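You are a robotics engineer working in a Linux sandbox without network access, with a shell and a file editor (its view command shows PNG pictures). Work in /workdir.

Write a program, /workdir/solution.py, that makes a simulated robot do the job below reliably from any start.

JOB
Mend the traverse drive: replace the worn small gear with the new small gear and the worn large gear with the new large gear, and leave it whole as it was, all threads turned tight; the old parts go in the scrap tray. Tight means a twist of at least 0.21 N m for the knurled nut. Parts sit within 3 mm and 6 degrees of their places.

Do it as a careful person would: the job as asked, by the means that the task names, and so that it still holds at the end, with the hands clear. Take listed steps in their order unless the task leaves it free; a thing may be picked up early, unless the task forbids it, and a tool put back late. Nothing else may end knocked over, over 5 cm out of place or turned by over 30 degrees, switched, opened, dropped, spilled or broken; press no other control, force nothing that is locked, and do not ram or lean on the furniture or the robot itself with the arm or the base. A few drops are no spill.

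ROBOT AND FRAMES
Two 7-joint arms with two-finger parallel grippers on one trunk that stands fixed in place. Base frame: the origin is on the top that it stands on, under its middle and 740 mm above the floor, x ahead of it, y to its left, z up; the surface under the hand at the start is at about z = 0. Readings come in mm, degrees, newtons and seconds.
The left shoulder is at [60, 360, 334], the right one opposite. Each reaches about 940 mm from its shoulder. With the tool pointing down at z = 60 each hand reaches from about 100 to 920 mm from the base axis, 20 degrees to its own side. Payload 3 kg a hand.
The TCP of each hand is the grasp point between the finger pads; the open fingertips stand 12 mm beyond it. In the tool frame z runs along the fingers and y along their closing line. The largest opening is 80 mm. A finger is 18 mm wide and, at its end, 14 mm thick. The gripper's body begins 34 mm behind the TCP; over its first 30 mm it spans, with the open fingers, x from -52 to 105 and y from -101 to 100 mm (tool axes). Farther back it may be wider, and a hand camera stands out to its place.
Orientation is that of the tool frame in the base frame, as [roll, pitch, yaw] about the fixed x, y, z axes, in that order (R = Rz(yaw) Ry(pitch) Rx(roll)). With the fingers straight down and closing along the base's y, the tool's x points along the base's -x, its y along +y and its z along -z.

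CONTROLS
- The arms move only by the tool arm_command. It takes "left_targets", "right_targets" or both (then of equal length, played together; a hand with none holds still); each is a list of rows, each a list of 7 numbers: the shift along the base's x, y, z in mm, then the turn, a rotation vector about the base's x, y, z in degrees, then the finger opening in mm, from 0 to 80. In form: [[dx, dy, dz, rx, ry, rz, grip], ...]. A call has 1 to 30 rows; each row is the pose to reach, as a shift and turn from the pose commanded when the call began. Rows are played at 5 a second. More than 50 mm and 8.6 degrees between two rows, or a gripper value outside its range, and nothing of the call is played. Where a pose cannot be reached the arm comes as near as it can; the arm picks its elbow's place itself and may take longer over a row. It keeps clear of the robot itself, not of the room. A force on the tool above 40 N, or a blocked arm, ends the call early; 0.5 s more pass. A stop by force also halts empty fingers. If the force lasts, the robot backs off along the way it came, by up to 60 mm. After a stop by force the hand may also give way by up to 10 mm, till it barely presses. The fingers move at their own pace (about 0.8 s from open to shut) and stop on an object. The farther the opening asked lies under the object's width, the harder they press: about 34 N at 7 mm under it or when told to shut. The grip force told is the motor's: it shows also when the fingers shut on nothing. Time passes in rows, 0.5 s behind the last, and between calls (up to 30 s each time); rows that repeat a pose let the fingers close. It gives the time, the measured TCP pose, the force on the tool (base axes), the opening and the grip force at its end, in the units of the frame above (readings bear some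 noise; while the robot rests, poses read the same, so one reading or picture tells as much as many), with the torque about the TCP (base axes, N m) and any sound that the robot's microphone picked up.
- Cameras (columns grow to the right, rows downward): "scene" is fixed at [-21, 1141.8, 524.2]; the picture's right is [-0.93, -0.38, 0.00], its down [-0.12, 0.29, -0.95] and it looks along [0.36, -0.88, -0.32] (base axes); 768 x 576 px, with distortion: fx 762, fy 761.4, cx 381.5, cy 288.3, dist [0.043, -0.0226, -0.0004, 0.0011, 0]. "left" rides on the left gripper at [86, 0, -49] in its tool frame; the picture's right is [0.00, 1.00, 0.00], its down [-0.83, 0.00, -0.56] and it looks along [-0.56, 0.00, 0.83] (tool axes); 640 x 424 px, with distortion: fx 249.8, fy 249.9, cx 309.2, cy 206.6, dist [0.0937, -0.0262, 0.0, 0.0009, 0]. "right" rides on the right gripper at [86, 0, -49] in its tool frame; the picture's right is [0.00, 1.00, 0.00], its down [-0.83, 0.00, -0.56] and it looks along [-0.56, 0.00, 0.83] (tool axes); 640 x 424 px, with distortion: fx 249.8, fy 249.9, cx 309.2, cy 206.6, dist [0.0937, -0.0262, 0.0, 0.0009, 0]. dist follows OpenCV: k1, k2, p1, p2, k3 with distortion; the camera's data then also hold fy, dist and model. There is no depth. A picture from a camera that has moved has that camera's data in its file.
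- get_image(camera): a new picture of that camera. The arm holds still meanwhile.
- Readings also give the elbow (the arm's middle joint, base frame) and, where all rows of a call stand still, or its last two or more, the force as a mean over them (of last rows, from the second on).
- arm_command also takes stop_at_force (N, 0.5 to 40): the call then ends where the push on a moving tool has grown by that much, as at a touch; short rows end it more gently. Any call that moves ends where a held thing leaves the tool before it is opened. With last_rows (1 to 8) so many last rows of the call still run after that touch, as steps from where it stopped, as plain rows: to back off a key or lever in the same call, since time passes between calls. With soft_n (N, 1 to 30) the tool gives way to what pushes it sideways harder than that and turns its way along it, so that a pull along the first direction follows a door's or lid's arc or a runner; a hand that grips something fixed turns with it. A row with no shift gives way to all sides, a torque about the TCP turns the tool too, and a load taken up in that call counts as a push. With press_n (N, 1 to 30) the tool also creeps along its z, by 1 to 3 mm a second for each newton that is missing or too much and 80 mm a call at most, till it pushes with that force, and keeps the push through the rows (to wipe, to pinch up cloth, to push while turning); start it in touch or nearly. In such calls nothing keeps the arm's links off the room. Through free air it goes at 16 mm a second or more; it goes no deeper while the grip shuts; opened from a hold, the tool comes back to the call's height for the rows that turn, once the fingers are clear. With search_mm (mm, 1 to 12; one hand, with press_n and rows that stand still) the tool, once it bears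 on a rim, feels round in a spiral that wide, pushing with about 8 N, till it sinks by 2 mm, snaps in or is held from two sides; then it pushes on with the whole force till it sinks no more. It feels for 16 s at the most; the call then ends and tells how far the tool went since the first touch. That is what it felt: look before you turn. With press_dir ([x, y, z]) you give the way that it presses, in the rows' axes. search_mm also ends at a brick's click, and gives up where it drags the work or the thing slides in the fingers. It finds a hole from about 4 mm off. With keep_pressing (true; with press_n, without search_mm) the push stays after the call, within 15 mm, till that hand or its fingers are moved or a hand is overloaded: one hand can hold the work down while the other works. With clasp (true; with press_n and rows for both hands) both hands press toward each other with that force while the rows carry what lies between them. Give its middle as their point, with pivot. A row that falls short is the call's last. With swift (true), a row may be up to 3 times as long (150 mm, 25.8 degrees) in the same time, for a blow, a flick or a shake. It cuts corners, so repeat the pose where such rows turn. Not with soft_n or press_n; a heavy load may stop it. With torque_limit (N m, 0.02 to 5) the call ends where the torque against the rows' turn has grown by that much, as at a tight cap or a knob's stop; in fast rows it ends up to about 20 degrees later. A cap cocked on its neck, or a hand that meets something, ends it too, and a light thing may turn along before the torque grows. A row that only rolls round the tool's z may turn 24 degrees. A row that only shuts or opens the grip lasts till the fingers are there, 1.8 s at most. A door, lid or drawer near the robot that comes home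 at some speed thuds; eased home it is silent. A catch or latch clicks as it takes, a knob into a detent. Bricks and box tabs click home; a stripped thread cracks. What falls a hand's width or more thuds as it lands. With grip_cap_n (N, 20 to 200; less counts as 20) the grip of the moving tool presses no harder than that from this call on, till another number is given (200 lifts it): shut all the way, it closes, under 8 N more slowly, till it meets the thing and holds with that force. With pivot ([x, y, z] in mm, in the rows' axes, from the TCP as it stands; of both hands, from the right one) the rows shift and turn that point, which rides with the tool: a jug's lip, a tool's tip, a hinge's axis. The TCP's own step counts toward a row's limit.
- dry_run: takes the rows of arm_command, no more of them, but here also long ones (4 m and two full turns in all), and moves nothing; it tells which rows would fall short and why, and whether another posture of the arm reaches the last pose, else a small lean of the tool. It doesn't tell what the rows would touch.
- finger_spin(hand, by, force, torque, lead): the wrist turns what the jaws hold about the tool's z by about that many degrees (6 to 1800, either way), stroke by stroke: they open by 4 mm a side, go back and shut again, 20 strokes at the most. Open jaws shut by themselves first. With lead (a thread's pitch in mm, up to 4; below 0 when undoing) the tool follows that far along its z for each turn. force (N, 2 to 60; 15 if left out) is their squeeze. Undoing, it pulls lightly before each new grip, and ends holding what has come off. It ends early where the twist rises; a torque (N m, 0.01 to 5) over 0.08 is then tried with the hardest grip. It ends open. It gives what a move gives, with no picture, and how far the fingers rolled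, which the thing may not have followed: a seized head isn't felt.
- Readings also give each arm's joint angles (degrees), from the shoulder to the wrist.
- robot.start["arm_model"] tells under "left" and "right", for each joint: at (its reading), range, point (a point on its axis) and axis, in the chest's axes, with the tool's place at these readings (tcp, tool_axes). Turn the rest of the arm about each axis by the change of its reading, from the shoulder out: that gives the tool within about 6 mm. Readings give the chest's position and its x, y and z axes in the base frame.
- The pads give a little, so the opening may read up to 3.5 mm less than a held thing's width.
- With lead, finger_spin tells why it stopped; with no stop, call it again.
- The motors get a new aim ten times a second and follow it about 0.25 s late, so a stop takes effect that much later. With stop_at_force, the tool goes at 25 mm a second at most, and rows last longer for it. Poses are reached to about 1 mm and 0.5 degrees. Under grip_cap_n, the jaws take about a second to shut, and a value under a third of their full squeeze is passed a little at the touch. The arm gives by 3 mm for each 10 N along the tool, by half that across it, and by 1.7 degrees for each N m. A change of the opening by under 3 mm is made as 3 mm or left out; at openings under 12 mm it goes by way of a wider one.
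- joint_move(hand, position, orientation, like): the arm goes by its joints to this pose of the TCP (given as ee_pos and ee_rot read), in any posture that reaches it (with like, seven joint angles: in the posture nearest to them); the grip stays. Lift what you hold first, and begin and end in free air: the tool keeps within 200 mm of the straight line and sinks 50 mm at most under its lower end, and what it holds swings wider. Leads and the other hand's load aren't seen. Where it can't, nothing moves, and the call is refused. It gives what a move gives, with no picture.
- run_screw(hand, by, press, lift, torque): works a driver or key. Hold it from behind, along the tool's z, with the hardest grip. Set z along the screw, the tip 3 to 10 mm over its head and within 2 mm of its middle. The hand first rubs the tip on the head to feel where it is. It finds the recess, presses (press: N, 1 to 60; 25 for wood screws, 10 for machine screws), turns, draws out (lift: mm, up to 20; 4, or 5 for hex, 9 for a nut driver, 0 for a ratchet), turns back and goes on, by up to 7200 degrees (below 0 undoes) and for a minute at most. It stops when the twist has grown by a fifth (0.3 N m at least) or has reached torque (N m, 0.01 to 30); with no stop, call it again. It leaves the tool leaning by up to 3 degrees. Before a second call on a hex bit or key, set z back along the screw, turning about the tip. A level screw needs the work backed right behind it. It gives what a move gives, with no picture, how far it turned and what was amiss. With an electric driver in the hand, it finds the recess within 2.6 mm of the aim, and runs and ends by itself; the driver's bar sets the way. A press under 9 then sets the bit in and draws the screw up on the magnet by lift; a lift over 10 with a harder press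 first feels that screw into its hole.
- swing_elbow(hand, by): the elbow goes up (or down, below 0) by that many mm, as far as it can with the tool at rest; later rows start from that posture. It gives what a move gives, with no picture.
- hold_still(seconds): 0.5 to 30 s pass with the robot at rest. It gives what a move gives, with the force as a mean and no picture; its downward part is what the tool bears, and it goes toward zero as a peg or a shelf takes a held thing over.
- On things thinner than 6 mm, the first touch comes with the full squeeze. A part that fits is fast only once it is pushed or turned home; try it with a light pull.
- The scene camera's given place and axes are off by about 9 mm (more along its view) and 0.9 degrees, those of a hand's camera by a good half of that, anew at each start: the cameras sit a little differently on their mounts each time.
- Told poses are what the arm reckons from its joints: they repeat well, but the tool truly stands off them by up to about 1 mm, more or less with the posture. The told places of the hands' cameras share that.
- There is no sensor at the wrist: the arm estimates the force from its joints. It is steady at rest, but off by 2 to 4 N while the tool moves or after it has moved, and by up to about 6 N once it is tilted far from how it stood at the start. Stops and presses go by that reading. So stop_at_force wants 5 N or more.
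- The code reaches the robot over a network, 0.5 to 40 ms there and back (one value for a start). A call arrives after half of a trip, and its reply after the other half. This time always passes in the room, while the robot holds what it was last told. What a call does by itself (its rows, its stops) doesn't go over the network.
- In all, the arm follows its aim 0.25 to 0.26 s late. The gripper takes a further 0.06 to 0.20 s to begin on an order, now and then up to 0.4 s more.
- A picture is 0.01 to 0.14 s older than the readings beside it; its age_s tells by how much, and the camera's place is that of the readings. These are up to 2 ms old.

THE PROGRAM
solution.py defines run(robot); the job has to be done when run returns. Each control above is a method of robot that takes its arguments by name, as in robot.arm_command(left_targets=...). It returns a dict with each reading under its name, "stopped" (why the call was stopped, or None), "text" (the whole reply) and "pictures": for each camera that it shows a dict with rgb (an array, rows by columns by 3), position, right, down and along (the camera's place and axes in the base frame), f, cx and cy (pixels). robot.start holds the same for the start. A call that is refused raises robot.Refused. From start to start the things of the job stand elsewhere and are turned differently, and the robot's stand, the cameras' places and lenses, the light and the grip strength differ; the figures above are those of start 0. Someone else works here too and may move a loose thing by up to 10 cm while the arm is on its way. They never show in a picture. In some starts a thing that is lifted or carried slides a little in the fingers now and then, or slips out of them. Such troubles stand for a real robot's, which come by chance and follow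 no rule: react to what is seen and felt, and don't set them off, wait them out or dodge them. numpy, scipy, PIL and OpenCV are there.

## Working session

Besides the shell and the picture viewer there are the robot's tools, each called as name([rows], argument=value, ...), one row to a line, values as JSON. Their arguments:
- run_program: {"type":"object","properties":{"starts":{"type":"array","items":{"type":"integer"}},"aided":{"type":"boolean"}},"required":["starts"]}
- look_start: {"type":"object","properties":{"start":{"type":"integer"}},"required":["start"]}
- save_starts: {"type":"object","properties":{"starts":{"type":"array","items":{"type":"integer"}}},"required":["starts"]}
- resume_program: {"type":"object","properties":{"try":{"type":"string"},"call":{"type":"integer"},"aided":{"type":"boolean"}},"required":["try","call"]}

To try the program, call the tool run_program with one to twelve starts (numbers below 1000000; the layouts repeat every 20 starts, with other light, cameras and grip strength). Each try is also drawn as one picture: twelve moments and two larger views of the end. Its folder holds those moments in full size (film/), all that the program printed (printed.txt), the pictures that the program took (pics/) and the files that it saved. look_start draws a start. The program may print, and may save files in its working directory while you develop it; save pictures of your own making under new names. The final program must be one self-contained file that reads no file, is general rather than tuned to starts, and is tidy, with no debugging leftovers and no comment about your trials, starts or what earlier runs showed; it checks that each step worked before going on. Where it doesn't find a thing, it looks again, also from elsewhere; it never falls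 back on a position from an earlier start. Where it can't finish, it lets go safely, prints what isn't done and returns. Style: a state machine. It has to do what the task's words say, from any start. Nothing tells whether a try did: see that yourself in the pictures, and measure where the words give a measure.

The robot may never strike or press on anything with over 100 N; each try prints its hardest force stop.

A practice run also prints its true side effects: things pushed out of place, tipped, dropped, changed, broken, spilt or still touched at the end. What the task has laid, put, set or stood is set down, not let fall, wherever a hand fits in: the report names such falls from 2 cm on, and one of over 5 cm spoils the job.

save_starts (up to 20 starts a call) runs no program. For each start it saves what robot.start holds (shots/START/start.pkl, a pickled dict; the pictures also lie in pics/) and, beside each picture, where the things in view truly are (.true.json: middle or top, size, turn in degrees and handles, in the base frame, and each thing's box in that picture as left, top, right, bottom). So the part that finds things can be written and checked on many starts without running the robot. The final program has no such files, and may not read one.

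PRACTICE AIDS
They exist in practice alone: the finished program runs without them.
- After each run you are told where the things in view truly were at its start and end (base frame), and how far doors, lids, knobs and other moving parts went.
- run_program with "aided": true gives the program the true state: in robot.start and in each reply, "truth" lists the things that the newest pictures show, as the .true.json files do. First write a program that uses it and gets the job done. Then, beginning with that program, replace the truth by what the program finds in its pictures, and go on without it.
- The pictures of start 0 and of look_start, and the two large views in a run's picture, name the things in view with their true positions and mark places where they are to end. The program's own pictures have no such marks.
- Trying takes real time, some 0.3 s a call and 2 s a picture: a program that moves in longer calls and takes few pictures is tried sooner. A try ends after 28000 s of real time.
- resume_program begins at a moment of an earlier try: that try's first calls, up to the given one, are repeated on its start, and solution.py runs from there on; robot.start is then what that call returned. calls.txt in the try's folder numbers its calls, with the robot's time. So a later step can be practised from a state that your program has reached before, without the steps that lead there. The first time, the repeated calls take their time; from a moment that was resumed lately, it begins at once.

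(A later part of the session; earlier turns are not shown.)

```bash
cd /workdir && wc -l src/*.py dev/*.py
```

```text
   222 src/a_core.py
   251 src/b_view.py
   113 src/c_parts.py
   180 src/d_find.py
   140 src/e_bench.py
   301 src/f_hand.py
   582 src/g_job.py
    64 dev/base.py
    15 dev/bencherr.py
    54 dev/bundle.py
    16 dev/cases.py
    18 dev/e1.py
    35 dev/e10.py
    11 dev/e2.py
    17 dev/e3.py
    29 dev/e4.py
     7 dev/e4b.py
    25 dev/e5.py
    29 dev/e6.py
    22 dev/e7.py
    16 dev/e8.py
    38 dev/e9.py
    34 dev/geo.py
    15 dev/held.py
    65 dev/hooks.py
    13 dev/hull.py
    16 dev/lib.py
    13 dev/mont.py
    17 dev/nutyaw.py
     9 dev/reachmap.py
    60 dev/sil.py
     5 dev/sub.py
    11 dev/t1.py
    13 dev/t10.py
    15 dev/t11.py
    16 dev/t12.py
    20 dev/t2.py
    18 dev/t3.py
    19 dev/t4.py
    13 dev/t5.py
    22 dev/t6.py
    14 dev/t7.py
    15 dev/t8.py
    27 dev/t9.py
    27 dev/t_far.py
    23 dev/t_loc.py
    13 dev/t_loc2.py
     6 dev/tv.py
    48 dev/x_droplab.py
    28 dev/x_drops.py
    15 dev/x_hull.py
    21 dev/x_reach.py
    24 dev/x_slips.py
  2840 total
```

```bash
cd /workdir && cat src/a_core.py src/b_view.py
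```

```text
"""Mends the traverse drive: swaps the two worn gears for the new ones and closes the drive again.

Lengths are in mm, angles in degrees, forces in N, all in the robot's base frame unless a name says otherwise.
"""
import contextlib
import copy
import itertools
from dataclasses import dataclass, replace
from enum import Enum, auto

import cv2
import numpy as np
from scipy.ndimage import binary_fill_holes
from scipy.optimize import least_squares, minimize
from scipy.spatial import cKDTree
from scipy.spatial.transform import Rotation

# ---------------------------------------------------------------- geometry

UP = np.array([0.0, 0.0, 1.0])


def turn(rotvec):
    return Rotation.from_rotvec(np.asarray(rotvec, float), degrees=True).as_matrix()


def rotvec_of(matrix):
    return Rotation.from_matrix(matrix).as_rotvec(degrees=True)


def yawed(angle):
    return turn([0, 0, angle])


def wrap(angle):
    return (angle + 180) % 360 - 180


def bearing(vector):
    return float(np.degrees(np.arctan2(vector[1], vector[0])))


def apart(a, b):
    """Distance of two places as seen from above."""
    return float(np.hypot(a[0] - b[0], a[1] - b[1]))


def leaning_to(axis):
    """The least rotation that takes the vertical to the given axis."""
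    pivot = np.cross(UP, axis)
    angle = np.degrees(np.arctan2(np.linalg.norm(pivot), axis[2]))
    return turn(pivot / np.linalg.norm(pivot) * angle if np.linalg.norm(pivot) > 1e-9 else [angle, 0, 0])


def pointing_down(heading, tilt=0.0):
    """Tool axes with the camera on the side of the heading; a tilt leans the body away from that side."""
    return yawed(heading) @ turn([180, 0, 0]) @ turn([0, tilt, 0])


def heading_of(tool_axes):
    return bearing(tool_axes[:, 1]) + 90


class Pose:
    def __init__(self, p=(0, 0, 0), R=None):
        self.p = np.array(p, float)
        self.R = np.eye(3) if R is None else R

    def __call__(self, points):
        return np.asarray(points, float) @ self.R.T + self.p

    def __mul__(self, other):
        return Pose(self(other.p), self.R @ other.R)

    def inv(self):
        return Pose(-self.R.T @ self.p, self.R.T)

    def shifted(self, by):
        return Pose(self.p + by, self.R)

    def at_height(self, z):
        return Pose([self.p[0], self.p[1], z], self.R)

    def nudged(self, step):
        """Shifted by step[:3] and turned about its own origin by step[3:]."""
        return Pose(self.p + step[:3], turn(step[3:]) @ self.R)

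    def is_near(self, other, distance, angle):
        return np.linalg.norm(self.p - other.p) < distance and np.linalg.norm(rotvec_of(self.R @ other.R.T)) < angle

    @property
    def axis(self):
        return self.R[:, 2]

    @property
    def tilt(self):
        return float(np.degrees(np.arccos(np.clip(self.R[2, 2], -1, 1))))

    @property
    def yaw(self):
        return bearing(self.R[:, 0])


class Box:
    def __init__(self, xs, ys, zs, margin=0.0):
        spans = np.array([xs, ys, zs], float)
        self.middle, self.half = spans.mean(1), np.abs(spans[:, 1] - spans[:, 0]) / 2 + margin

    def distance(self, points):
        excess = np.abs(points - self.middle) - self.half
        return np.linalg.norm(np.maximum(excess, 0), axis=-1) + np.minimum(excess.max(-1), 0)

    def skin(self, pitch):
        lines = [np.linspace(m - h, m + h, int(2 * h / pitch) + 2) for m, h in zip(self.middle, self.half)]
        points = np.array(list(itertools.product(*lines)))
        return points[self.distance(points) > -1e-6]


class Cylinder:
    def __init__(self, radius, zs, x=0.0, y=0.0):
        self.radius, self.middle, self.half = radius, np.array([x, y, np.mean(zs)]), abs(zs[1] - zs[0]) / 2

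    def distance(self, points):
        q = points - self.middle
        across, along = np.hypot(q[..., 0], q[..., 1]) - self.radius, np.abs(q[..., 2]) - self.half
        return np.hypot(np.maximum(across, 0), np.maximum(along, 0)) + np.minimum(np.maximum(across, along), 0)

    def skin(self, pitch):
        angles = np.linspace(0, 2 * np.pi, int(2 * np.pi * self.radius / pitch) + 8, endpoint=False)
        heights = np.linspace(-self.half, self.half, int(2 * self.half / pitch) + 2)
        return self.middle + [[self.radius * np.cos(a), self.radius * np.sin(a), z] for z in heights for a in angles]


class Placed:
    """A solid at a pose."""

    def __init__(self, solid, pose):
        self.solid, self.pose, self.back = solid, pose, pose.inv()

    def distance(self, points):
        return self.solid.distance(self.back(points))

    def skin(self, pitch):
        return self.pose(self.solid.skin(pitch))


@dataclass
class Edge:
    """A line on a thing at which a colour channel falls in the outward direction."""
    points: np.ndarray
    along: np.ndarray
    outward: np.ndarray
    channel: str
    weight: float = 1.0
    outline: bool = False  # shows only where the wall under it faces away from the camera

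    def placed(self, pose):
        return replace(self, points=pose(self.points), along=self.along @ pose.R.T, outward=self.outward @ pose.R.T)


def circle(radius, z, channel, x=0.0, y=0.0, count=24, hole=False, **rest):
    angles = np.linspace(0, 2 * np.pi, count, endpoint=False)
    radial = np.c_[np.cos(angles), np.sin(angles), np.zeros(count)]
    return Edge(radial * radius + [x, y, z], np.cross(UP, radial), -radial if hole else radial, channel, **rest)


def rectangle(xs, ys, z, channel, count=6, **rest):
    corners = np.array([[xs[0], ys[0], z], [xs[1], ys[0], z], [xs[1], ys[1], z], [xs[0], ys[1], z]], float)
    shares = np.linspace(0.15, 0.85, count)[:, None]
    sides = [(a, b - a) for a, b in zip(corners, np.roll(corners, -1, 0))]
    along = np.vstack([np.tile(d / np.linalg.norm(d), (count, 1)) for _, d in sides])
    return Edge(np.vstack([a + shares * d for a, d in sides]), along, np.cross(along, UP), channel, **rest)


@dataclass
class Patch:
    """Points on a thing that have a colour, or (with a weight below 0) points beside it that don't."""
    points: np.ndarray
    colour: str
    weight: float = 1.0

    def placed(self, pose):
        return replace(self, points=pose(self.points))


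def ring(radius, z, x=0.0, y=0.0, count=12):
    return circle(radius, z, "", x, y, count).points


def frame(xs, ys, z, count=7):
    return rectangle(xs, ys, z, "", count).points


class Shape:
    """What a thing looks like and the room it takes, in its own frame."""

    def __init__(self, solids, edges=(), patches=()):
        self.solids, self.edges, self.patches = list(solids), list(edges), list(patches)
        self._skins = {}

    def distance(self, points):
        return np.min([solid.distance(points) for solid in self.solids], axis=0)

    def skins(self, pitch):
        """Points spread over the surface of each solid."""
        if pitch not in self._skins:
            self._skins[pitch] = [solid.skin(pitch) for solid in self.solids]
        return self._skins[pitch]

    def skin(self, pitch):
        return np.vstack(self.skins(pitch))

    def joined(self, others):
        """This shape with others, each given with its pose."""
        whole = Shape(self.solids, self.edges, self.patches)
        for shape, pose in others:
            whole.solids += [Placed(solid, pose) for solid in shape.solids]
            whole.edges += [edge.placed(pose) for edge in shape.edges]
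            whole.patches += [patch.placed(pose) for patch in shape.patches]
        return whole


# ---------------------------------------------------------------- pictures

TABLE_RGB = np.array([100.0, 130.0, 170.0])
CHANNELS = {"light": [0.4, 0.5, 0.1], "red": [1, -0.5, -0.5], "yellow": [0.5, 0.5, -1], "teal": [-1, 1, 0],
            "grey": [1, -1, 0], "brown": [1.2, 1.2, -1.8]}
COLOURS = {  # spans of red over blue and of red over green, and the least brightness
    "table": ((0.36, 0.77), (0.55, 0.89), 30), "white": ((0.8, 1.09), (0.86, 1.05), 70),
    "wood": ((1.12, 1.6), (1.0, 1.25), 70), "teal": ((0.0, 0.35), (0.0, 0.48), 30),
    "red": ((2.2, 999), (2.1, 999), 25), "yellow": ((2.2, 999), (0.9, 1.32), 60),
    "brown": ((2.0, 999), (1.1, 2.0), 25)}


def tool_pose(reading, side):
    angles = Rotation.from_euler("xyz", reading[side + "_ee_rot"], degrees=True)
    return Pose(reading[side + "_ee_pos"], angles.as_matrix())


class View:
    """A hand camera's picture, balanced on the table's colour, with where it was taken from."""

    def __init__(self, picture, tool, opening, mount):
        self.tool, self.opening, self.mount = tool, opening, mount
        axes = Rotation.from_matrix(np.column_stack([picture[k] for k in ("right", "down", "along")]))
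        self.told = Pose(picture["position"], axes.as_matrix())
        self.focal = np.array([picture["f"], picture.get("fy", picture["f"])], float)
        self.centre = np.array([picture["cx"], picture["cy"]], float)
        self.lens = np.array(picture.get("dist", np.zeros(5)), float)
        rgb = cv2.GaussianBlur(np.asarray(picture["rgb"], np.float32), (0, 0), 0.7)
        red, green, blue = (rgb[..., k] + 1 for k in range(3))
        table = (red > 0.4 * blue) & (red < 0.85 * blue) & (green > 0.62 * blue) & (green < 0.93 * blue) & (blue > 50)
        self.rgb = rgb * (TABLE_RGB / np.median(rgb[table], axis=0) if table.sum() > 2000 else 1)
        self.rgb = self.rgb.astype(np.float32)
        self.size = np.array(rgb.shape[1::-1])
        self._channels, self._masks = {}, {}
        self.place_camera(mount)

    def place_camera(self, mount):
        """Takes the camera to sit off its told place by the given pose."""
        self.mount, self.camera = mount, self.told * mount
        self.hidden = self.cover(finger_shape(self.opening), self.tool, margin=3)

    def without(self, things, margin=3):
        """This view with some things blanked out, each given as shape and pose."""
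        view = copy.copy(self)
        for shape, pose in things:
            view.hidden = view.hidden | self.cover(shape, pose, margin)
        return view

    def from_tool(self):
        """This view with the tool's frame in place of the base frame."""
        view = copy.copy(self)
        view.camera = self.tool.inv() * self.camera
        return view

    def channel(self, name):
        if name not in self._channels:
            self._channels[name] = self.rgb @ np.array(CHANNELS[name], np.float32)
        return self._channels[name]

    def mask(self, colour):
        if colour not in self._masks:
            over_blue, over_green, least = COLOURS[colour]
            red, green, blue = (self.rgb[..., k] + 2 for k in range(3))
            self._masks[colour] = ((over_blue[0] * blue < red) & (red < over_blue[1] * blue)
                                   & (over_green[0] * green < red) & (red < over_green[1] * green)
                                   & (self.rgb.max(-1) > least)).astype(np.float32)
        return self._masks[colour]

    def project(self, points, camera=None):
        q = (camera or self.camera).inv()(points)
        xy = q[..., :2] / np.maximum(q[..., 2:], 1.0)
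        x, y = xy[..., 0], xy[..., 1]
        r2 = np.minimum(x * x + y * y, 3.0)
        k1, k2, p1, p2, k3 = self.lens
        scale = 1 + r2 * (k1 + r2 * (k2 + r2 * k3))
        bent = np.stack([x * scale + 2 * p1 * x * y + p2 * (r2 + 2 * x * x),
                         y * scale + p1 * (r2 + 2 * y * y) + 2 * p2 * x * y], -1)
        return np.clip(bent * self.focal + self.centre, -3000, 3000)

    def on_plane(self, pixel, z):
        """The point at that height which the pixel shows."""
        matrix = np.array([[self.focal[0], 0, self.centre[0]], [0, self.focal[1], self.centre[1]], [0, 0, 1]])
        xy = cv2.undistortPoints(np.array([[pixel]], float), matrix, self.lens)[0, 0]
        ray = self.camera.R @ np.r_[xy, 1]
        return self.camera.p + ray * (z - self.camera.p[2]) / min(ray[2], -1e-3)

    def scale_at(self, point):
        """Pixels to the mm."""
        return self.focal[0] / max(self.camera.inv()(point)[2], 10.0)

    def sample(self, image, pixels):
        flat = np.asarray(pixels, np.float32).reshape(-1, 2)
        rows = np.resize(flat, (len(flat) // 512 + 1, 512, 2))
        values = cv2.remap(image, rows, None, cv2.INTER_LINEAR, borderMode=cv2.BORDER_REPLICATE)
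        return values.reshape(-1, *image.shape[2:])[:len(flat)].reshape(pixels.shape[:-1] + image.shape[2:])

    def shows(self, pixels):
        """Which pixels lie in the picture and are not hidden."""
        inside = np.all((pixels > 2) & (pixels < self.size - 3), axis=-1)
        return inside & (self.sample(self.hidden, pixels) == 0)

    def cover(self, shape, pose, margin=0):
        """The mask of the pixels that a shape covers."""
        mask = np.zeros(self.size[::-1], np.uint8)
        for skin in shape.skins(25.0):
            points = pose(skin)
            points = points[self.camera.inv()(points)[:, 2] > 15]
            if len(points) > 2:
                cv2.fillConvexPoly(mask, cv2.convexHull(np.round(self.project(points)).astype(np.int32)), 1)
        return cv2.dilate(mask, np.ones((2 * margin + 1,) * 2, np.uint8)) if margin else mask


class Trace:
    """The edges of a shape that one view can show, and where the picture has them."""

    def __init__(self, view, shape, pose):
        self.view = view
        eye = pose.inv()(view.camera.p)
        stack = {k: np.vstack([getattr(e, k) for e in shape.edges]) for k in ("points", "along", "outward")}
        owner = np.concatenate([[k] * len(e.points) for k, e in enumerate(shape.edges)])
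        to_eye = eye - stack["points"]
        to_eye /= np.linalg.norm(to_eye, axis=1, keepdims=True)
        sight = stack["points"][:, None] + to_eye[:, None] * np.geomspace(2.5, 70, 16)[:, None]
        keep = (to_eye[:, 2] > 0.15) & (shape.distance(sight).min(1) > 0.2)
        facing = np.sum(to_eye * stack["outward"], 1) > 0.03
        keep &= ~(np.array([e.outline for e in shape.edges])[owner] & facing)
        keep &= view.shows(view.project(pose(stack["points"])))
        self.points, along, outward, self.owner = (a[keep] for a in (*stack.values(), owner))
        self.pixels = view.project(pose(self.points))
        tangent = view.project(pose(self.points + 0.2 * along)) - self.pixels
        self.normal = tangent[:, ::-1] * [1, -1] / (np.linalg.norm(tangent, axis=1, keepdims=True) + 1e-9)
        side = view.project(pose(self.points + 0.2 * outward)) - self.pixels
        self.normal *= np.where(np.sum(side * self.normal, 1) < 0, -1, 1)[:, None]
        self.channels = np.array([e.channel for e in shape.edges])[self.owner]
        self.weight = np.array([e.weight for e in shape.edges])[self.owner]
        self.found = self.strength = None

    def fall(self, pixels):
        """How much each point's channel falls across the edge, at pixels[point, ...]."""
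        fall = np.zeros(pixels.shape[:-1], np.float32)
        normal = self.normal.reshape((-1,) + (1,) * (pixels.ndim - 2) + (2,))
        for name in set(self.channels):
            rows, image = self.channels == name, self.view.channel(name)
            fall[rows] = (self.view.sample(image, pixels[rows] - normal[rows])
                          - self.view.sample(image, pixels[rows] + normal[rows]))
        return fall

    def slide(self, reach):
        """Shifts the whole trace in the picture to where it fits best, and tells how well it does."""
        if not len(self.points):
            return 0.0
        steps = np.arange(-reach, reach + 0.1, 1.5)
        shifts = np.array(list(itertools.product(steps, steps)))
        score = self.weight @ np.tanh(self.fall(self.pixels[:, None] + shifts) / 25)
        self.pixels = self.pixels + shifts[score.argmax()]
        return float(score.max() / self.weight.sum())

    def snap(self, reach):
        """Looks for each point's edge along its normal."""
        steps = np.arange(-reach - 0.5, reach + 0.6, 0.5)
        fall = self.fall(self.pixels[:, None] + steps[:, None] * self.normal[:, None])
        peak = (fall[:, 1:-1] >= fall[:, :-2]) & (fall[:, 1:-1] > fall[:, 2:])
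        best = np.argmax(peak * fall[:, 1:-1] * np.exp(-0.5 * (steps[1:-1] / reach) ** 2), axis=1)
        rows = np.arange(len(best))
        before, top, after = (fall[rows, best + k] for k in range(3))
        offset = steps[best + 1] + np.clip(0.25 * (before - after) / np.minimum(before - 2 * top + after, -1e-6), -1, 1)
        self.found = self.pixels + offset[:, None] * self.normal
        self.strength = np.where(peak[rows, best], np.clip((top - 3) / 15, 0, 1), 0)

    def misses(self, pose, camera=None):
        return np.sum((self.view.project(pose(self.points), camera) - self.found) * self.normal, 1)

    def residuals(self, pose, camera=None):
        return self.misses(pose, camera) * self.strength * np.sqrt(self.weight)

    def support(self, pose):
        """The weight of the points whose edge lies where the pose puts it."""
        return float(np.sum(self.weight * self.strength * (np.abs(self.misses(pose)) < 1.0)))


def solve(residuals, count):
    """The parameters that make the residuals least; gross ones count for little."""
    def softened(x):
        measured, priors = residuals(x)
        return np.r_[np.sign(measured) * 0.7 * np.sqrt(np.log1p((measured / 0.7) ** 2)), priors]
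    return least_squares(softened, np.zeros(count), method="lm", max_nfev=12 * count).x


def fit(shape, pose, views, spread, slide=0.0, reaches=(4, 2.5, 1.5)):
    """Fits a shape's edges to views. spread: how far (x, y, z, three turns) may lie off the pose; 0 holds one fast.

    Gives the pose and the share of the edges in sight that agree with it.
    """
    free, spread, step = np.flatnonzero(spread), np.array(spread, float), np.zeros(6)

    def stepped(x):
        total = step.copy()
        total[free] += x
        return total

    def residuals(x):
        total = stepped(x)
        at = pose.nudged(total)
        return np.concatenate([trace.residuals(at) for trace in traces]), total[free] / spread[free]

    for round_, reach in enumerate(reaches):
        traces = [trace for trace in (Trace(v, shape, pose.nudged(step)) for v in views) if len(trace.points) > 5]
        if not traces:
            return pose, 0.0
        for trace in traces:
            if slide and round_ == 0:
                trace.slide(slide)
            trace.snap(reach)
        if len(free):
            step = stepped(solve(residuals, len(free)))
    pose = pose.nudged(step)
    least = 0.4 * sum(edge.weight * len(edge.points) for edge in shape.edges)
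    return pose, sum(t.support(pose) for t in traces) / sum(max(t.weight.sum(), least) for t in traces)


def best_fit(shape, seeds, views, spread, slide):
    """The best of the fits from several first guesses; an earlier guess wins a near tie."""
    fits = [fit(shape, seed, views, spread, slide=slide) for seed in seeds]
    return next(entry for entry in fits if entry[1] > max(support for _, support in fits) - 0.04)


def calibrate(shape, pose, views):
    """Finds how a camera truly sits on its mount, and the place of a thing on the table, from views all round it."""
    state = np.zeros(9)

    def unpack(x):
        return Pose().nudged(x[:6]), pose.nudged(np.r_[x[6:8], 0, 0, 0, x[8]])

    def residuals(x):
        mount, at = unpack(state + x)
        priors = (state + x) / [5, 5, 5, 0.5, 0.5, 0.5, 20, 20, 5]
        return np.concatenate([t.residuals(at, t.view.told * mount) for t in traces]), priors

    for slide, reach in ((21, 5), (6, 4), (0, 2.5), (0, 1.5)):
        traces = [Trace(view, shape, unpack(state)[1]) for view in views]
        for trace in traces:
            if slide:
                trace.slide(slide)
            trace.snap(reach)
        state = state + solve(residuals, 9)
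        mount, at = unpack(state)
        for view in views:
            view.place_camera(mount)
    return mount, at, min(t.support(at) / max(t.weight.sum(), 1) for t in traces)
```

```bash
cd /workdir && cat src/c_parts.py
```

```text
# ---------------------------------------------------------------- the things
# The drive's frame lies on the table under its middle, with y toward the pinion's end.

STUD_Y, SMALL_Y, LARGE_Y, PINION_Y = 94.0, 11.7, -34.5, 46.0
GEAR_Z, BRIDGE_Z, NUT_Z = 18.0, 44.0, 51.0  # where the undersides rest
SHAFT_TOP, STUD_TOP = 52.0, 66.0
THREAD_PITCH, THREAD_LENGTH = 1.25, 8.5

PLATE = Shape(
    [Box((-48, 48), (-122, 122), (0, 13.5)), Cylinder(16, (18, 28), y=PINION_Y), Cylinder(8, (28, 42), y=PINION_Y)]
    + [Cylinder(4, (14, SHAFT_TOP - 2), y=y) for y in (SMALL_Y, LARGE_Y, PINION_Y)]
    + [solid for y in (STUD_Y, -STUD_Y) for solid in (Cylinder(11, (14, 44), y=y), Cylinder(4, (44, STUD_TOP), y=y))],
    [circle(5, 14.5, "grey", x, y, count=12) for x in (-36, 36) for y in (-107.9, 107.9)]
    + [rectangle((-44, -28), (59.9, 79.9), 14.5, "yellow"),
       rectangle((-47.8, 47.8), (-121.7, 121.7), 11, "teal", count=10, weight=0.3, outline=True)],
    [Patch(np.array([[x, y, 14] for x in (-43, 43) for y in range(-96, 49, 16)], float), "teal"),
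     Patch(ring(4, 14, -36, 70, 4), "yellow"), Patch(frame((-58, 58), (-132, 132), 7), "teal", -0.5)])

TRAY = Shape(
    [Box((s * 87, s * 95), (-75, 75), (0, 35)) for s in (-1, 1)]
    + [Box((-95, 95), (s * 67, s * 75), (0, 35)) for s in (-1, 1)],
    [rectangle((-94.6, 94.6), (-74.6, 74.6), 34.4, "red", count=10, outline=True),
     rectangle((-94.8, 94.8), (-74.8, 74.8), 0.5, "red", count=10)],
    [Patch(frame((-92, 92), (-72, 72), 35), "red"), Patch(frame((-92, 92), (-72, 72), 2), "red"),
     Patch(frame((-101, 101), (-81, 81), 35), "red", -0.5), Patch(frame((-101, 101), (-81, 81), 0), "red", -0.5)])
TRAY_FLOOR = 4.0

BOARD = Shape(
    [Box((-85, 85), (-50, 50), (0, 12)), Cylinder(3.5, (12, 24), x=-40), Cylinder(3.5, (12, 24), x=40)],
    patches=[Patch(frame((-82, 82), (-47, 47), 12), "wood"), Patch(frame((-88, 88), (-53, 53), 12), "wood", -0.5)])

LEAFLET_LEAN = Pose(R=turn([0, 27, 0]))  # its frame lies at the middle of its foot, with x behind it
LEAFLET_ROOM = Shape([Placed(Box((0, 6), (-210, 210), (12, 300), margin=12), LEAFLET_LEAN),
                      Box((0, 193), (-210, 210), (0, 4)), Box((135, 193), (-210, 210), (0, 265), margin=12)])
LEAFLET = Shape(
    [Placed(Box((0, 6), (-210, 210), (18, 300)), LEAFLET_LEAN), Box((15, 193), (-210, 210), (0, 4)),
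     Box((135, 193), (-210, 210), (0, 265))],
    patches=[Patch(LEAFLET_LEAN([[0, y, 9] for y in range(-200, 201, 25)]
                                + [[0, y, z] for y in (-202, 202) for z in range(30, 151, 20)]), "white"),
             Patch(np.array([[-9, y, 0] for y in range(-200, 201, 25)], float), "white", -1),
             Patch(LEAFLET_LEAN([[0, y, z] for y in (-220, 220) for z in range(10, 131, 20)]), "white", -1)])


@dataclass
class Grip:
    at: tuple  # where on the part the TCP goes
    width: float  # between the jaws
    slack: float = 4.5  # by which the jaws may shut further on it

    @property
    def opening(self):
        """Of the jaws when they go round the part."""
        return self.width + 16


@dataclass
class Kind:
    """A sort of part. Its frame lies at the middle of its underside."""
    shape: Shape
    colour: str
    radius: float  # of the coloured disc by which it is spotted
    height: float
    grip: Grip
    rim: Grip = None  # by which a round part is taken when it has tipped over
    held_shape: Shape = None  # if only some of its edges show well between the fingers

    @property
    def is_round(self):
        return self.rim is not None


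def gear_kind(root, colour, channel):
    solids = [Cylinder(root - 0.5, (0, 9.7)), Cylinder(root + 3, (0, 7)), Cylinder(9.3, (9.7, 23))]
    bore, hub = circle(4.25, 23.3, channel, count=16, hole=True, weight=2), circle(9.75, 23.3, channel)
    patches = [Patch(ring(root - 3.5, 10), colour), Patch(ring(7, 23.3, count=6), colour)]
    return Kind(Shape(solids, [bore, hub, circle(root, 10, channel, count=48)], patches), colour, root + 1, 23.3,
                Grip((0, 0, 24), 19.0), Grip((0, 0, 5), 2 * root + 6, slack=2 * root),
                held_shape=Shape(solids, [bore, circle(root + 0.3, 10, channel, count=48)]))


NEW_SMALL, NEW_LARGE = (gear_kind(root, "white", "light") for root in (17.7, 23.6))
WORN_SMALL, WORN_LARGE = (gear_kind(root, "brown", "brown") for root in (17.7, 23.6))

NUT = Kind(
    Shape([Cylinder(14.2, (6.5, 15)), Cylinder(9, (0.5, 5))],
          [circle(14.7, 15.65, "red", count=32, outline=True), circle(4.6, 16, "red", count=16, hole=True),
           circle(14.87, 6, "red", count=32), circle(10, 0, "red", count=32)],
          [Patch(ring(10, 16), "red")]),
    "red", 15.0, 15.7, Grip((0, 0, 15), 29.0), Grip((0, 0, 11), 29.0, slack=23))

KNOB_Y = -11.5
BRIDGE = Kind(
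    Shape([Box((-16, 16), (-110, 110), (0, 6.8)), Box((-9, 9), (KNOB_Y - 10, KNOB_Y + 10), (7, 26))],
          [circle(4.6, 7.35, "light", y=y, count=12, hole=True) for y in (SMALL_Y, LARGE_Y, PINION_Y, STUD_Y, -STUD_Y)]
          + [rectangle((-13.9, 13.9), (60.3, 77.9), 7.35, "yellow"),
             rectangle((-16.2, 16.2), (-110, 110), 7.35, "light", count=10, weight=0.5)],
          [Patch(ring(6, 7, y=69, count=8), "yellow"), Patch(frame((-12, 12), (-106, 106), 7), "table", -0.5),
           Patch(frame((-22, 22), (-116, 116), 3), "table", 0.25)]),
    "yellow", 9.0, 26.0, Grip((0, KNOB_Y, 22), 20.0))


def finger_shape(opening):
    """The two fingers, in the tool's frame."""
    inner = opening / 2
    return Shape([Box((-half, half), (s * (inner + near), s * (inner + far)), zs) for s in (-1, 1)
                  for half, near, far, zs in ((9, -1, 14, (-10, 12)), (10, 7, 20, (-24, -8)), (11, 10, 27, (-45, -22)))])


GRIPPER_BODY = Shape([  # the hand, the box on its back, the camera, its stalk and the wrist
    Box((-34, 34), (-107, 107), (-165, -34)), Box((-55, -30), (-28, 28), (-105, -41)),
    Box((68, 109), (-21, 21), (-82, -33)), Box((30, 90), (-10, 10), (-118, -56)), Cylinder(72, (-330, -115))])
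```

```bash
cd /workdir && cat src/d_find.py src/e_bench.py
```

```text
# ---------------------------------------------------------------- finding things


def match(shape, views, guess, reach, yaws):
    """Lays a shape's colour patches over views, near a guessed pose. Gives the best pose and a score up to 1."""
    centre, yaws, best = guess.p, guess.yaw + np.array(yaws, float), -1.0
    yaw_step = yaws[1] - yaws[0] if len(yaws) > 1 else 0.0
    count = int(np.clip(reach / 4, 4, 12))
    for _ in range(3):
        steps = np.linspace(-reach, reach, 2 * count + 1)
        places = centre + np.array([[x, y, 0] for x in steps for y in steps])
        turns = np.array([yawed(yaw) for yaw in yaws])
        scores, seen = np.zeros((2, len(yaws), len(places)))
        for patch in shape.patches:
            points = np.einsum("tij,pj->tpi", turns, patch.points)[:, None] + places[:, None]
            for view in views:
                pixels = view.project(points)
                shown = view.shows(pixels)
                scores += patch.weight * np.sum(shown * (2 * view.sample(view.mask(patch.colour), pixels) - 1), -1)
                seen += abs(patch.weight) * shown.sum(-1)
        scores /= max(seen.max(), 0.5 * sum(abs(patch.weight) * len(patch.points) for patch in shape.patches))
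        k, j = np.unravel_index(scores.argmax(), scores.shape)
        centre, yaw, best = places[j], yaws[k], float(scores.max())
        reach, count, yaw_step = 1.4 * reach / count, 4, yaw_step / 3
        yaws = yaw + yaw_step * np.arange(-3, 4)
    return Pose(centre, yawed(yaw)), best


def blobs(view, colour, z, areas):
    """The middles of the blobs of a colour whose area at that height lies in a span."""
    mask = cv2.morphologyEx(view.mask(colour).astype(np.uint8), cv2.MORPH_OPEN, np.ones((3, 3), np.uint8))
    mask = cv2.morphologyEx(mask & (view.hidden == 0), cv2.MORPH_CLOSE, np.ones((9, 9), np.uint8))
    _, _, stats, middles = cv2.connectedComponentsWithStats(mask)
    for area, middle in zip(stats[1:, cv2.CC_STAT_AREA], middles[1:]):
        point = view.on_plane(middle, z)
        if areas[0] < area / view.scale_at(point) ** 2 < areas[1] and on_bench(point):
            yield point


def on_bench(point):
    return -20 < point[0] < 780 and abs(point[1]) < 640


def locate(shape, views, colour, z, areas, reach, yaws):
    """The pose of a large thing that stands on the table, or None. Its edges tell it from others of its colour."""
    seeds = []
    for point in (point for view in views for point in blobs(view, colour, z, areas)):
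        if all(apart(point, seed) > reach / 2 for seed in seeds):
            seeds.append(point)
    found = [(score + sum(Trace(view, shape, pose).slide(12) for view in views if shape.edges) / 2, pose)
             for pose, score in (match(shape, views, Pose([*seed[:2], 0]), reach, yaws) for seed in seeds) if score > 0.25]
    return max(found, key=lambda entry: entry[0])[1] if found else None


def coloured_share(shape, pose, view):
    """The share of a shape's patches in sight that have their colour."""
    hits = []
    for patch in (patch for patch in shape.patches if patch.weight > 0.5):
        pixels = view.project(pose(patch.points))
        hits += list(view.sample(view.mask(patch.colour), pixels)[view.shows(pixels)])
    return float(np.mean(hits)) if len(hits) > 2 else 0.0


def discs(view, kind):
    """The pixels at the middle of the patches that have about a part's colour and size."""
    mask = view.mask(kind.colour).astype(np.uint8) & (view.hidden == 0)
    mask = cv2.morphologyEx(mask, cv2.MORPH_CLOSE, np.ones((3, 3), np.uint8))
    _, labels, stats, middles = cv2.connectedComponentsWithStats(1 - mask, connectivity=4)
    for label, (area, middle) in enumerate(zip(stats[1:, cv2.CC_STAT_AREA], middles[1:]), 1):
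        if area < 12 or area < 250 * view.scale_at(view.on_plane(middle, 12)) ** 2:  # a bore or a shadow
            mask[labels == label] = 1
    depth = cv2.distanceTransform(mask, cv2.DIST_L2, 5)
    for _ in range(12):
        row, column = np.unravel_index(depth.argmax(), depth.shape)
        pixels = float(depth[row, column])
        if pixels < 3:
            return
        cv2.circle(depth, (int(column), int(row)), int(1.7 * pixels) + 1, 0, cv2.FILLED)
        point = view.on_plane((column, row), 12)
        if 0.35 < pixels / view.scale_at(point) / kind.radius < 1.7 and on_bench(point):
            yield column, row


LEANS = [np.eye(3)] + [yawed(way) @ turn([0, tilt, 0]) @ yawed(-way)
                       for tilt, ways in ((15, 6), (28, 10)) for way in np.arange(ways) * 360 / ways]


def sightings(kind, view):
    """The poses at which a view seems to show a loose part, each with its share of agreeing edges."""
    found = []
    for pixel in discs(view, kind):
        if kind.is_round:
            seeds = [Pose(view.on_plane(pixel, z + 11) - 11 * lean[:, 2], lean)
                     for z, leans in (*((z, LEANS[:1]) for z in (0, 13, 28, 51)), (9, LEANS[1:])) for lean in leans]
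            seeds = sorted(seeds, key=lambda seed: -Trace(view, kind.shape, seed).slide(6))[:3]
        else:
            mark = view.on_plane(pixel, 7) * [1, 1, 0]
            ways = [Pose(mark - yawed(yaw) @ [0, 69, 0], yawed(yaw)) for yaw in range(0, 360, 20)]
            seeds = [max((match(kind.shape, [view], way, 14, (-7, 0, 7)) for way in ways), key=lambda m: m[1])[0]]
        fits = [fit(kind.shape, seed, [view], (15, 15, 6, 10, 10, 0 if kind.is_round else 5), slide=6) for seed in seeds]
        pose, support = max(fits, key=lambda entry: entry[1] - (entry[0].tilt + entry[0].p[2]) / 400)
        found.append((pose, support * min(1.0, coloured_share(kind.shape, pose, view) / 0.6)))
    return found


class Outline:
    """How a round part shows in one view, about a point."""

    def __init__(self, view, kind, point):
        self.view, self.kind = view, kind
        half = int((2 * kind.radius + 8) * view.scale_at(point)) + 4
        self.corner = np.round(view.project(point)) - half
        grid = self.corner + np.stack(np.meshgrid(*[np.arange(2 * half + 1)] * 2), -1)
        self.shown = view.shows(grid)
        self.mask = binary_fill_holes(view.sample(view.mask(kind.colour), grid) > 0.5) & self.shown
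        light = view.sample(view.rgb, grid).max(-1)
        self.dark = np.clip(2.4 - 3 * light / (np.median(light[self.mask]) if self.mask.any() else 1), 0, 1)
        self.border = np.ones((2 * int(8 * view.scale_at(point)) + 1,) * 2, np.uint8)

    def sight_line(self):
        """The way from the camera to the blob in the middle."""
        _, _, stats, middles = cv2.connectedComponentsWithStats(self.mask.astype(np.uint8))
        half = len(self.mask) // 2
        weights = stats[1:, cv2.CC_STAT_AREA] / (1 + (np.linalg.norm(middles[1:] - half, axis=1) / half / 0.3) ** 4)
        middle = middles[1 + weights.argmax()] if len(weights) else half
        line = self.view.on_plane(self.corner + middle, 0) - self.view.camera.p
        return line / np.linalg.norm(line)

    def score(self, pose):
        """About 1 if the part at that pose covers just its colour, with its bore where the picture is dark."""
        cover = np.zeros(self.mask.shape, np.uint8)
        for skin in self.kind.shape.skins(10.0):
            pixels = np.round((self.view.project(pose(skin)) - self.corner) * 16).astype(np.int32)
            cv2.fillConvexPoly(cover, cv2.convexHull(pixels), 1, cv2.LINE_8, 4)
        inside, near = (cover > 0) & self.shown, cv2.dilate(cover, self.border) > 0
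        overlap = np.sum(inside & self.mask) / max(np.sum(inside | (near & self.mask)), 0.8 * cover.sum(), 1)
        eye = pose.inv()(self.view.camera.p)
        bore = self.view.project(pose(ring(3, self.kind.height * (eye[2] > 0), count=6))) - self.corner
        return overlap + 0.3 * abs(eye[2]) / np.linalg.norm(eye) * (self.view.sample(self.dark, bore).mean() - 0.7)


ATTITUDES = [yawed(137.5 * k) @ turn([0, np.degrees(np.arccos(1 - k / 45)), 0]) for k in range(91)]


def fit_outline(kind, views, point):
    """The pose of a round part that lies near a point, whichever way up, and how well the views agree with it."""
    across, target = np.diag([1e-4, 1e-4, 0.02]), np.array([1e-4, 1e-4, 0.02]) * point
    for view in views:
        line = Outline(view, kind, point).sight_line()
        off_line = np.eye(3) - np.outer(line, line)
        across, target = across + off_line, target + off_line @ view.camera.p
    middle = np.linalg.solve(across, target)
    outlines = [Outline(view, kind, middle) for view in views]

    def pose_at(x, attitude):
        axes = attitude @ turn([4 * x[3], 4 * x[4], 0])
        return Pose(middle + x[:3] - 8.5 * axes[:, 2], axes)

    def cost(x, attitude):
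        pose = pose_at(x, attitude)
        lowest = pose(kind.shape.skin(10.0))[:, 2].min()
        unlikely = max(-1 - lowest, 0) / 30 + np.clip(lowest - 1, 0, 5) / 250  # sunk into the table, or above it
        return unlikely - np.mean([outline.score(pose) for outline in outlines])

    seeds = []
    for attitude in sorted(ATTITUDES, key=lambda attitude: cost(np.zeros(5), attitude)):
        if len(seeds) < 5 and all(attitude[:, 2] @ seed[:, 2] < 0.75 for seed in seeds):
            seeds.append(attitude)
    options = {"initial_simplex": 2 * np.eye(6, 5, -1), "maxfev": 160, "xatol": 0.2, "fatol": 0.002}
    fits = [(minimize(cost, np.zeros(5), (seed,), "Nelder-Mead", options=options), seed) for seed in seeds]
    best, seed = min(fits, key=lambda entry: entry[0].fun)
    pose = pose_at(best.x, seed)
    return Pose(pose.p, leaning_to(pose.axis)), -best.fun


def tipped_sightings(kind, view):
    """Like sightings, for a round part that may lie any way up."""
    return [fit_outline(kind, [view], view.on_plane(pixel, 15)) for pixel in discs(view, kind)]


# ---------------------------------------------------------------- what is known of the bench


class Place(Enum):
    MOUNTED = auto()
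    STARTED = auto()  # a nut on its thread, not tight
    HELD = auto()
    LOOSE = auto()
    ASTRAY = auto()  # fallen, or not where it was left
    SCRAPPED = auto()


@dataclass(eq=False)
class Part:
    name: str
    kind: Kind
    seat: Pose  # in the drive's frame
    place: Place
    pose: Pose = None  # where it was last seen, when off the drive

    @property
    def tip(self):
        """The height of the shaft or the studs that it goes onto."""
        return STUD_TOP if self.seat.p[2] > GEAR_Z else SHAFT_TOP

    @property
    def may_be_tipped(self):
        return self.place is Place.ASTRAY and self.kind.is_round


TRUNK = Shape([Cylinder(50, (0, 70)), Cylinder(38, (70, 450))])
ARM_BASES = Shape([Cylinder(90, (0, 140), x=55, y=y) for y in (-360, 360)])


class Bench:
    def __init__(self):
        self.drive = self.tray = self.board = self.leaflet = None
        self.overviews, self.taken_spots = [], []
        self.decoys = []  # poses at which something looked like a lost part from afar only
        self.nuts = [Part(f"nut at the {end} end", NUT, Pose([0, y, NUT_Z]), Place.MOUNTED)
                     for end, y in (("far", -STUD_Y), ("pinion's", STUD_Y))]
        self.bridge = Part("bridge", BRIDGE, Pose([0, 0, BRIDGE_Z]), Place.MOUNTED)
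        self.worn = [Part("worn small gear", WORN_SMALL, Pose([0, SMALL_Y, GEAR_Z]), Place.MOUNTED),
                     Part("worn large gear", WORN_LARGE, Pose([0, LARGE_Y, GEAR_Z]), Place.MOUNTED)]
        self.new = [Part("new small gear", NEW_SMALL, Pose([0, SMALL_Y, GEAR_Z]), Place.LOOSE),
                    Part("new large gear", NEW_LARGE, Pose([0, LARGE_Y, GEAR_Z]), Place.LOOSE)]
        self.parts = [*self.nuts, self.bridge, *self.worn, *self.new]

    def assembly(self, but=None):
        """The drive as it now stands."""
        return PLATE.joined((part.kind.shape, part.seat) for part in self.parts
                            if part.place is Place.MOUNTED and part is not but)

    def lying(self, but=None):
        return [part for part in self.parts
                if part.place in (Place.LOOSE, Place.ASTRAY, Place.SCRAPPED) and part.pose and part is not but]

    def obstacles(self, but=None):
        """Points on everything that a hand has to keep off."""
        things = [(TRUNK, Pose()), (self.assembly(but), self.drive), (TRAY, self.tray), (BOARD, self.board),
                  (LEAFLET_ROOM, self.leaflet)] + [(part.kind.shape, part.pose) for part in self.lying(but)]
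        return np.vstack([pose(shape.skin(14.0 if shape is LEAFLET_ROOM else 8.0)) for shape, pose in things if pose])

    def whereabouts(self, part):
        """A part's pose, if it rests at a known place."""
        return self.drive * part.seat if part.place is Place.MOUNTED else part.pose if part in self.lying() else None

    def uncluttered(self, view, part=None):
        """A view without the things that could be taken for a part."""
        things = [(LEAFLET, self.leaflet), (TRAY, self.tray if part in self.nuts else None)]
        if part and part.may_be_tipped:
            white = part in self.new
            things += [(other.kind.shape, self.whereabouts(other)) for other in self.parts if other is not part
                       and (other.kind.colour == part.kind.colour or white and other is self.bridge)]
            things += [(ARM_BASES, Pose()), (TRUNK, Pose())] * white
        return view.without([(shape, pose) for shape, pose in things if pose])

    def read_overviews(self, drive_too=False):
        """Finds the large things in the overviews."""
        self.leaflet = locate(LEAFLET, self.overviews, "white", 30, (8e3, 3e5), 220, range(-45, 46, 6)) or self.leaflet
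        views, whole = [self.uncluttered(view) for view in self.overviews], self.assembly()
        if drive_too:
            shape = Shape(whole.solids, whole.edges, PLATE.patches)
            self.drive = locate(shape, views, "teal", 14, (3e3, 3e4), 45, range(0, 360, 10))
        self.board = locate(BOARD, views, "wood", 12, (6e3, 25e3), 40, range(0, 180, 10)) or self.board
        tray = locate(TRAY, views, "red", 20, (8e3, 6e4), 50, range(0, 180, 10))
        if tray:
            self.tray, _ = fit(TRAY, tray, views, (8, 8, 0, 0, 0, 4), slide=9)

    def spot(self, part, views, least):
        """The poses at which the views show a loose part, the likeliest first."""
        alike = [other for other in self.parts if other is not part and other.kind.colour == part.kind.colour]
        rivals = [other for other in alike if other.kind is not part.kind and not part.may_be_tipped]
        taken = self.decoys + [self.whereabouts(other) for other in alike
                               if other.place is Place.MOUNTED or other in self.lying() and other not in rivals]
        finder = tipped_sightings if part.may_be_tipped else sightings
        found = [(support, pose, kind) for view in views for kind in (other.kind for other in (part, *rivals))
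                 for pose, support in finder(kind, self.uncluttered(view, part))]
        poses = []
        for support, pose, kind in sorted(found, key=lambda entry: -entry[0]):
            if support > least and all(apart(pose.p, known.p) > 25 for known in taken):
                taken.append(pose)
                poses += [pose] if kind is part.kind else []
        return poses

    def bare(self, points):
        """Which points of the table the overviews show bare."""
        bare = np.zeros(points.shape[:-1], bool)
        for view in self.overviews:
            pixels = view.project(points)
            bare |= view.shows(pixels) & (view.sample(view.mask("table"), pixels) > 0.5)
        return bare

    def free_spots(self, kind):
        """Poses on the bare table with room all round for a part."""
        places = np.array([[x, y, 0] for x in range(140, 581, 20) for y in range(-340, 441, 20)], float)
        taken = np.vstack([self.obstacles(), *self.taken_spots])
        nearest = cKDTree(taken[taken[:, 2] < 40, :2])
        spots = []
        for yaw in (0,) if kind.is_round else self.drive.yaw + np.arange(0, 360, 30):
            points = places[:, None] + footprint(kind) @ yawed(yaw).T
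            free = self.bare(points).all(1) & (nearest.query(points[..., :2])[0].min(1) > 15)
            spots += [Pose(place, yawed(yaw)) for place in places[free]]
        return spots

    def tray_spots(self):
        return [self.tray * Pose([x, y, TRAY_FLOOR]) for x in range(-52, 53, 13) for y in range(-32, 33, 16)]

    def in_tray(self, point):
        x, y, z = self.tray.inv()(point)
        return abs(x) < 80 and abs(y) < 60 and z < 36


def footprint(kind):
    """Points of the table that have to be bare for a part to be put there."""
    if kind.is_round:
        return np.vstack([ring(kind.radius + 16, 0, count=16), ring(kind.radius / 2, 0, count=6)])
    return np.array([[x, y, 0] for x in (-28, 0, 28) for y in range(-125, 126, 25)], float)
```

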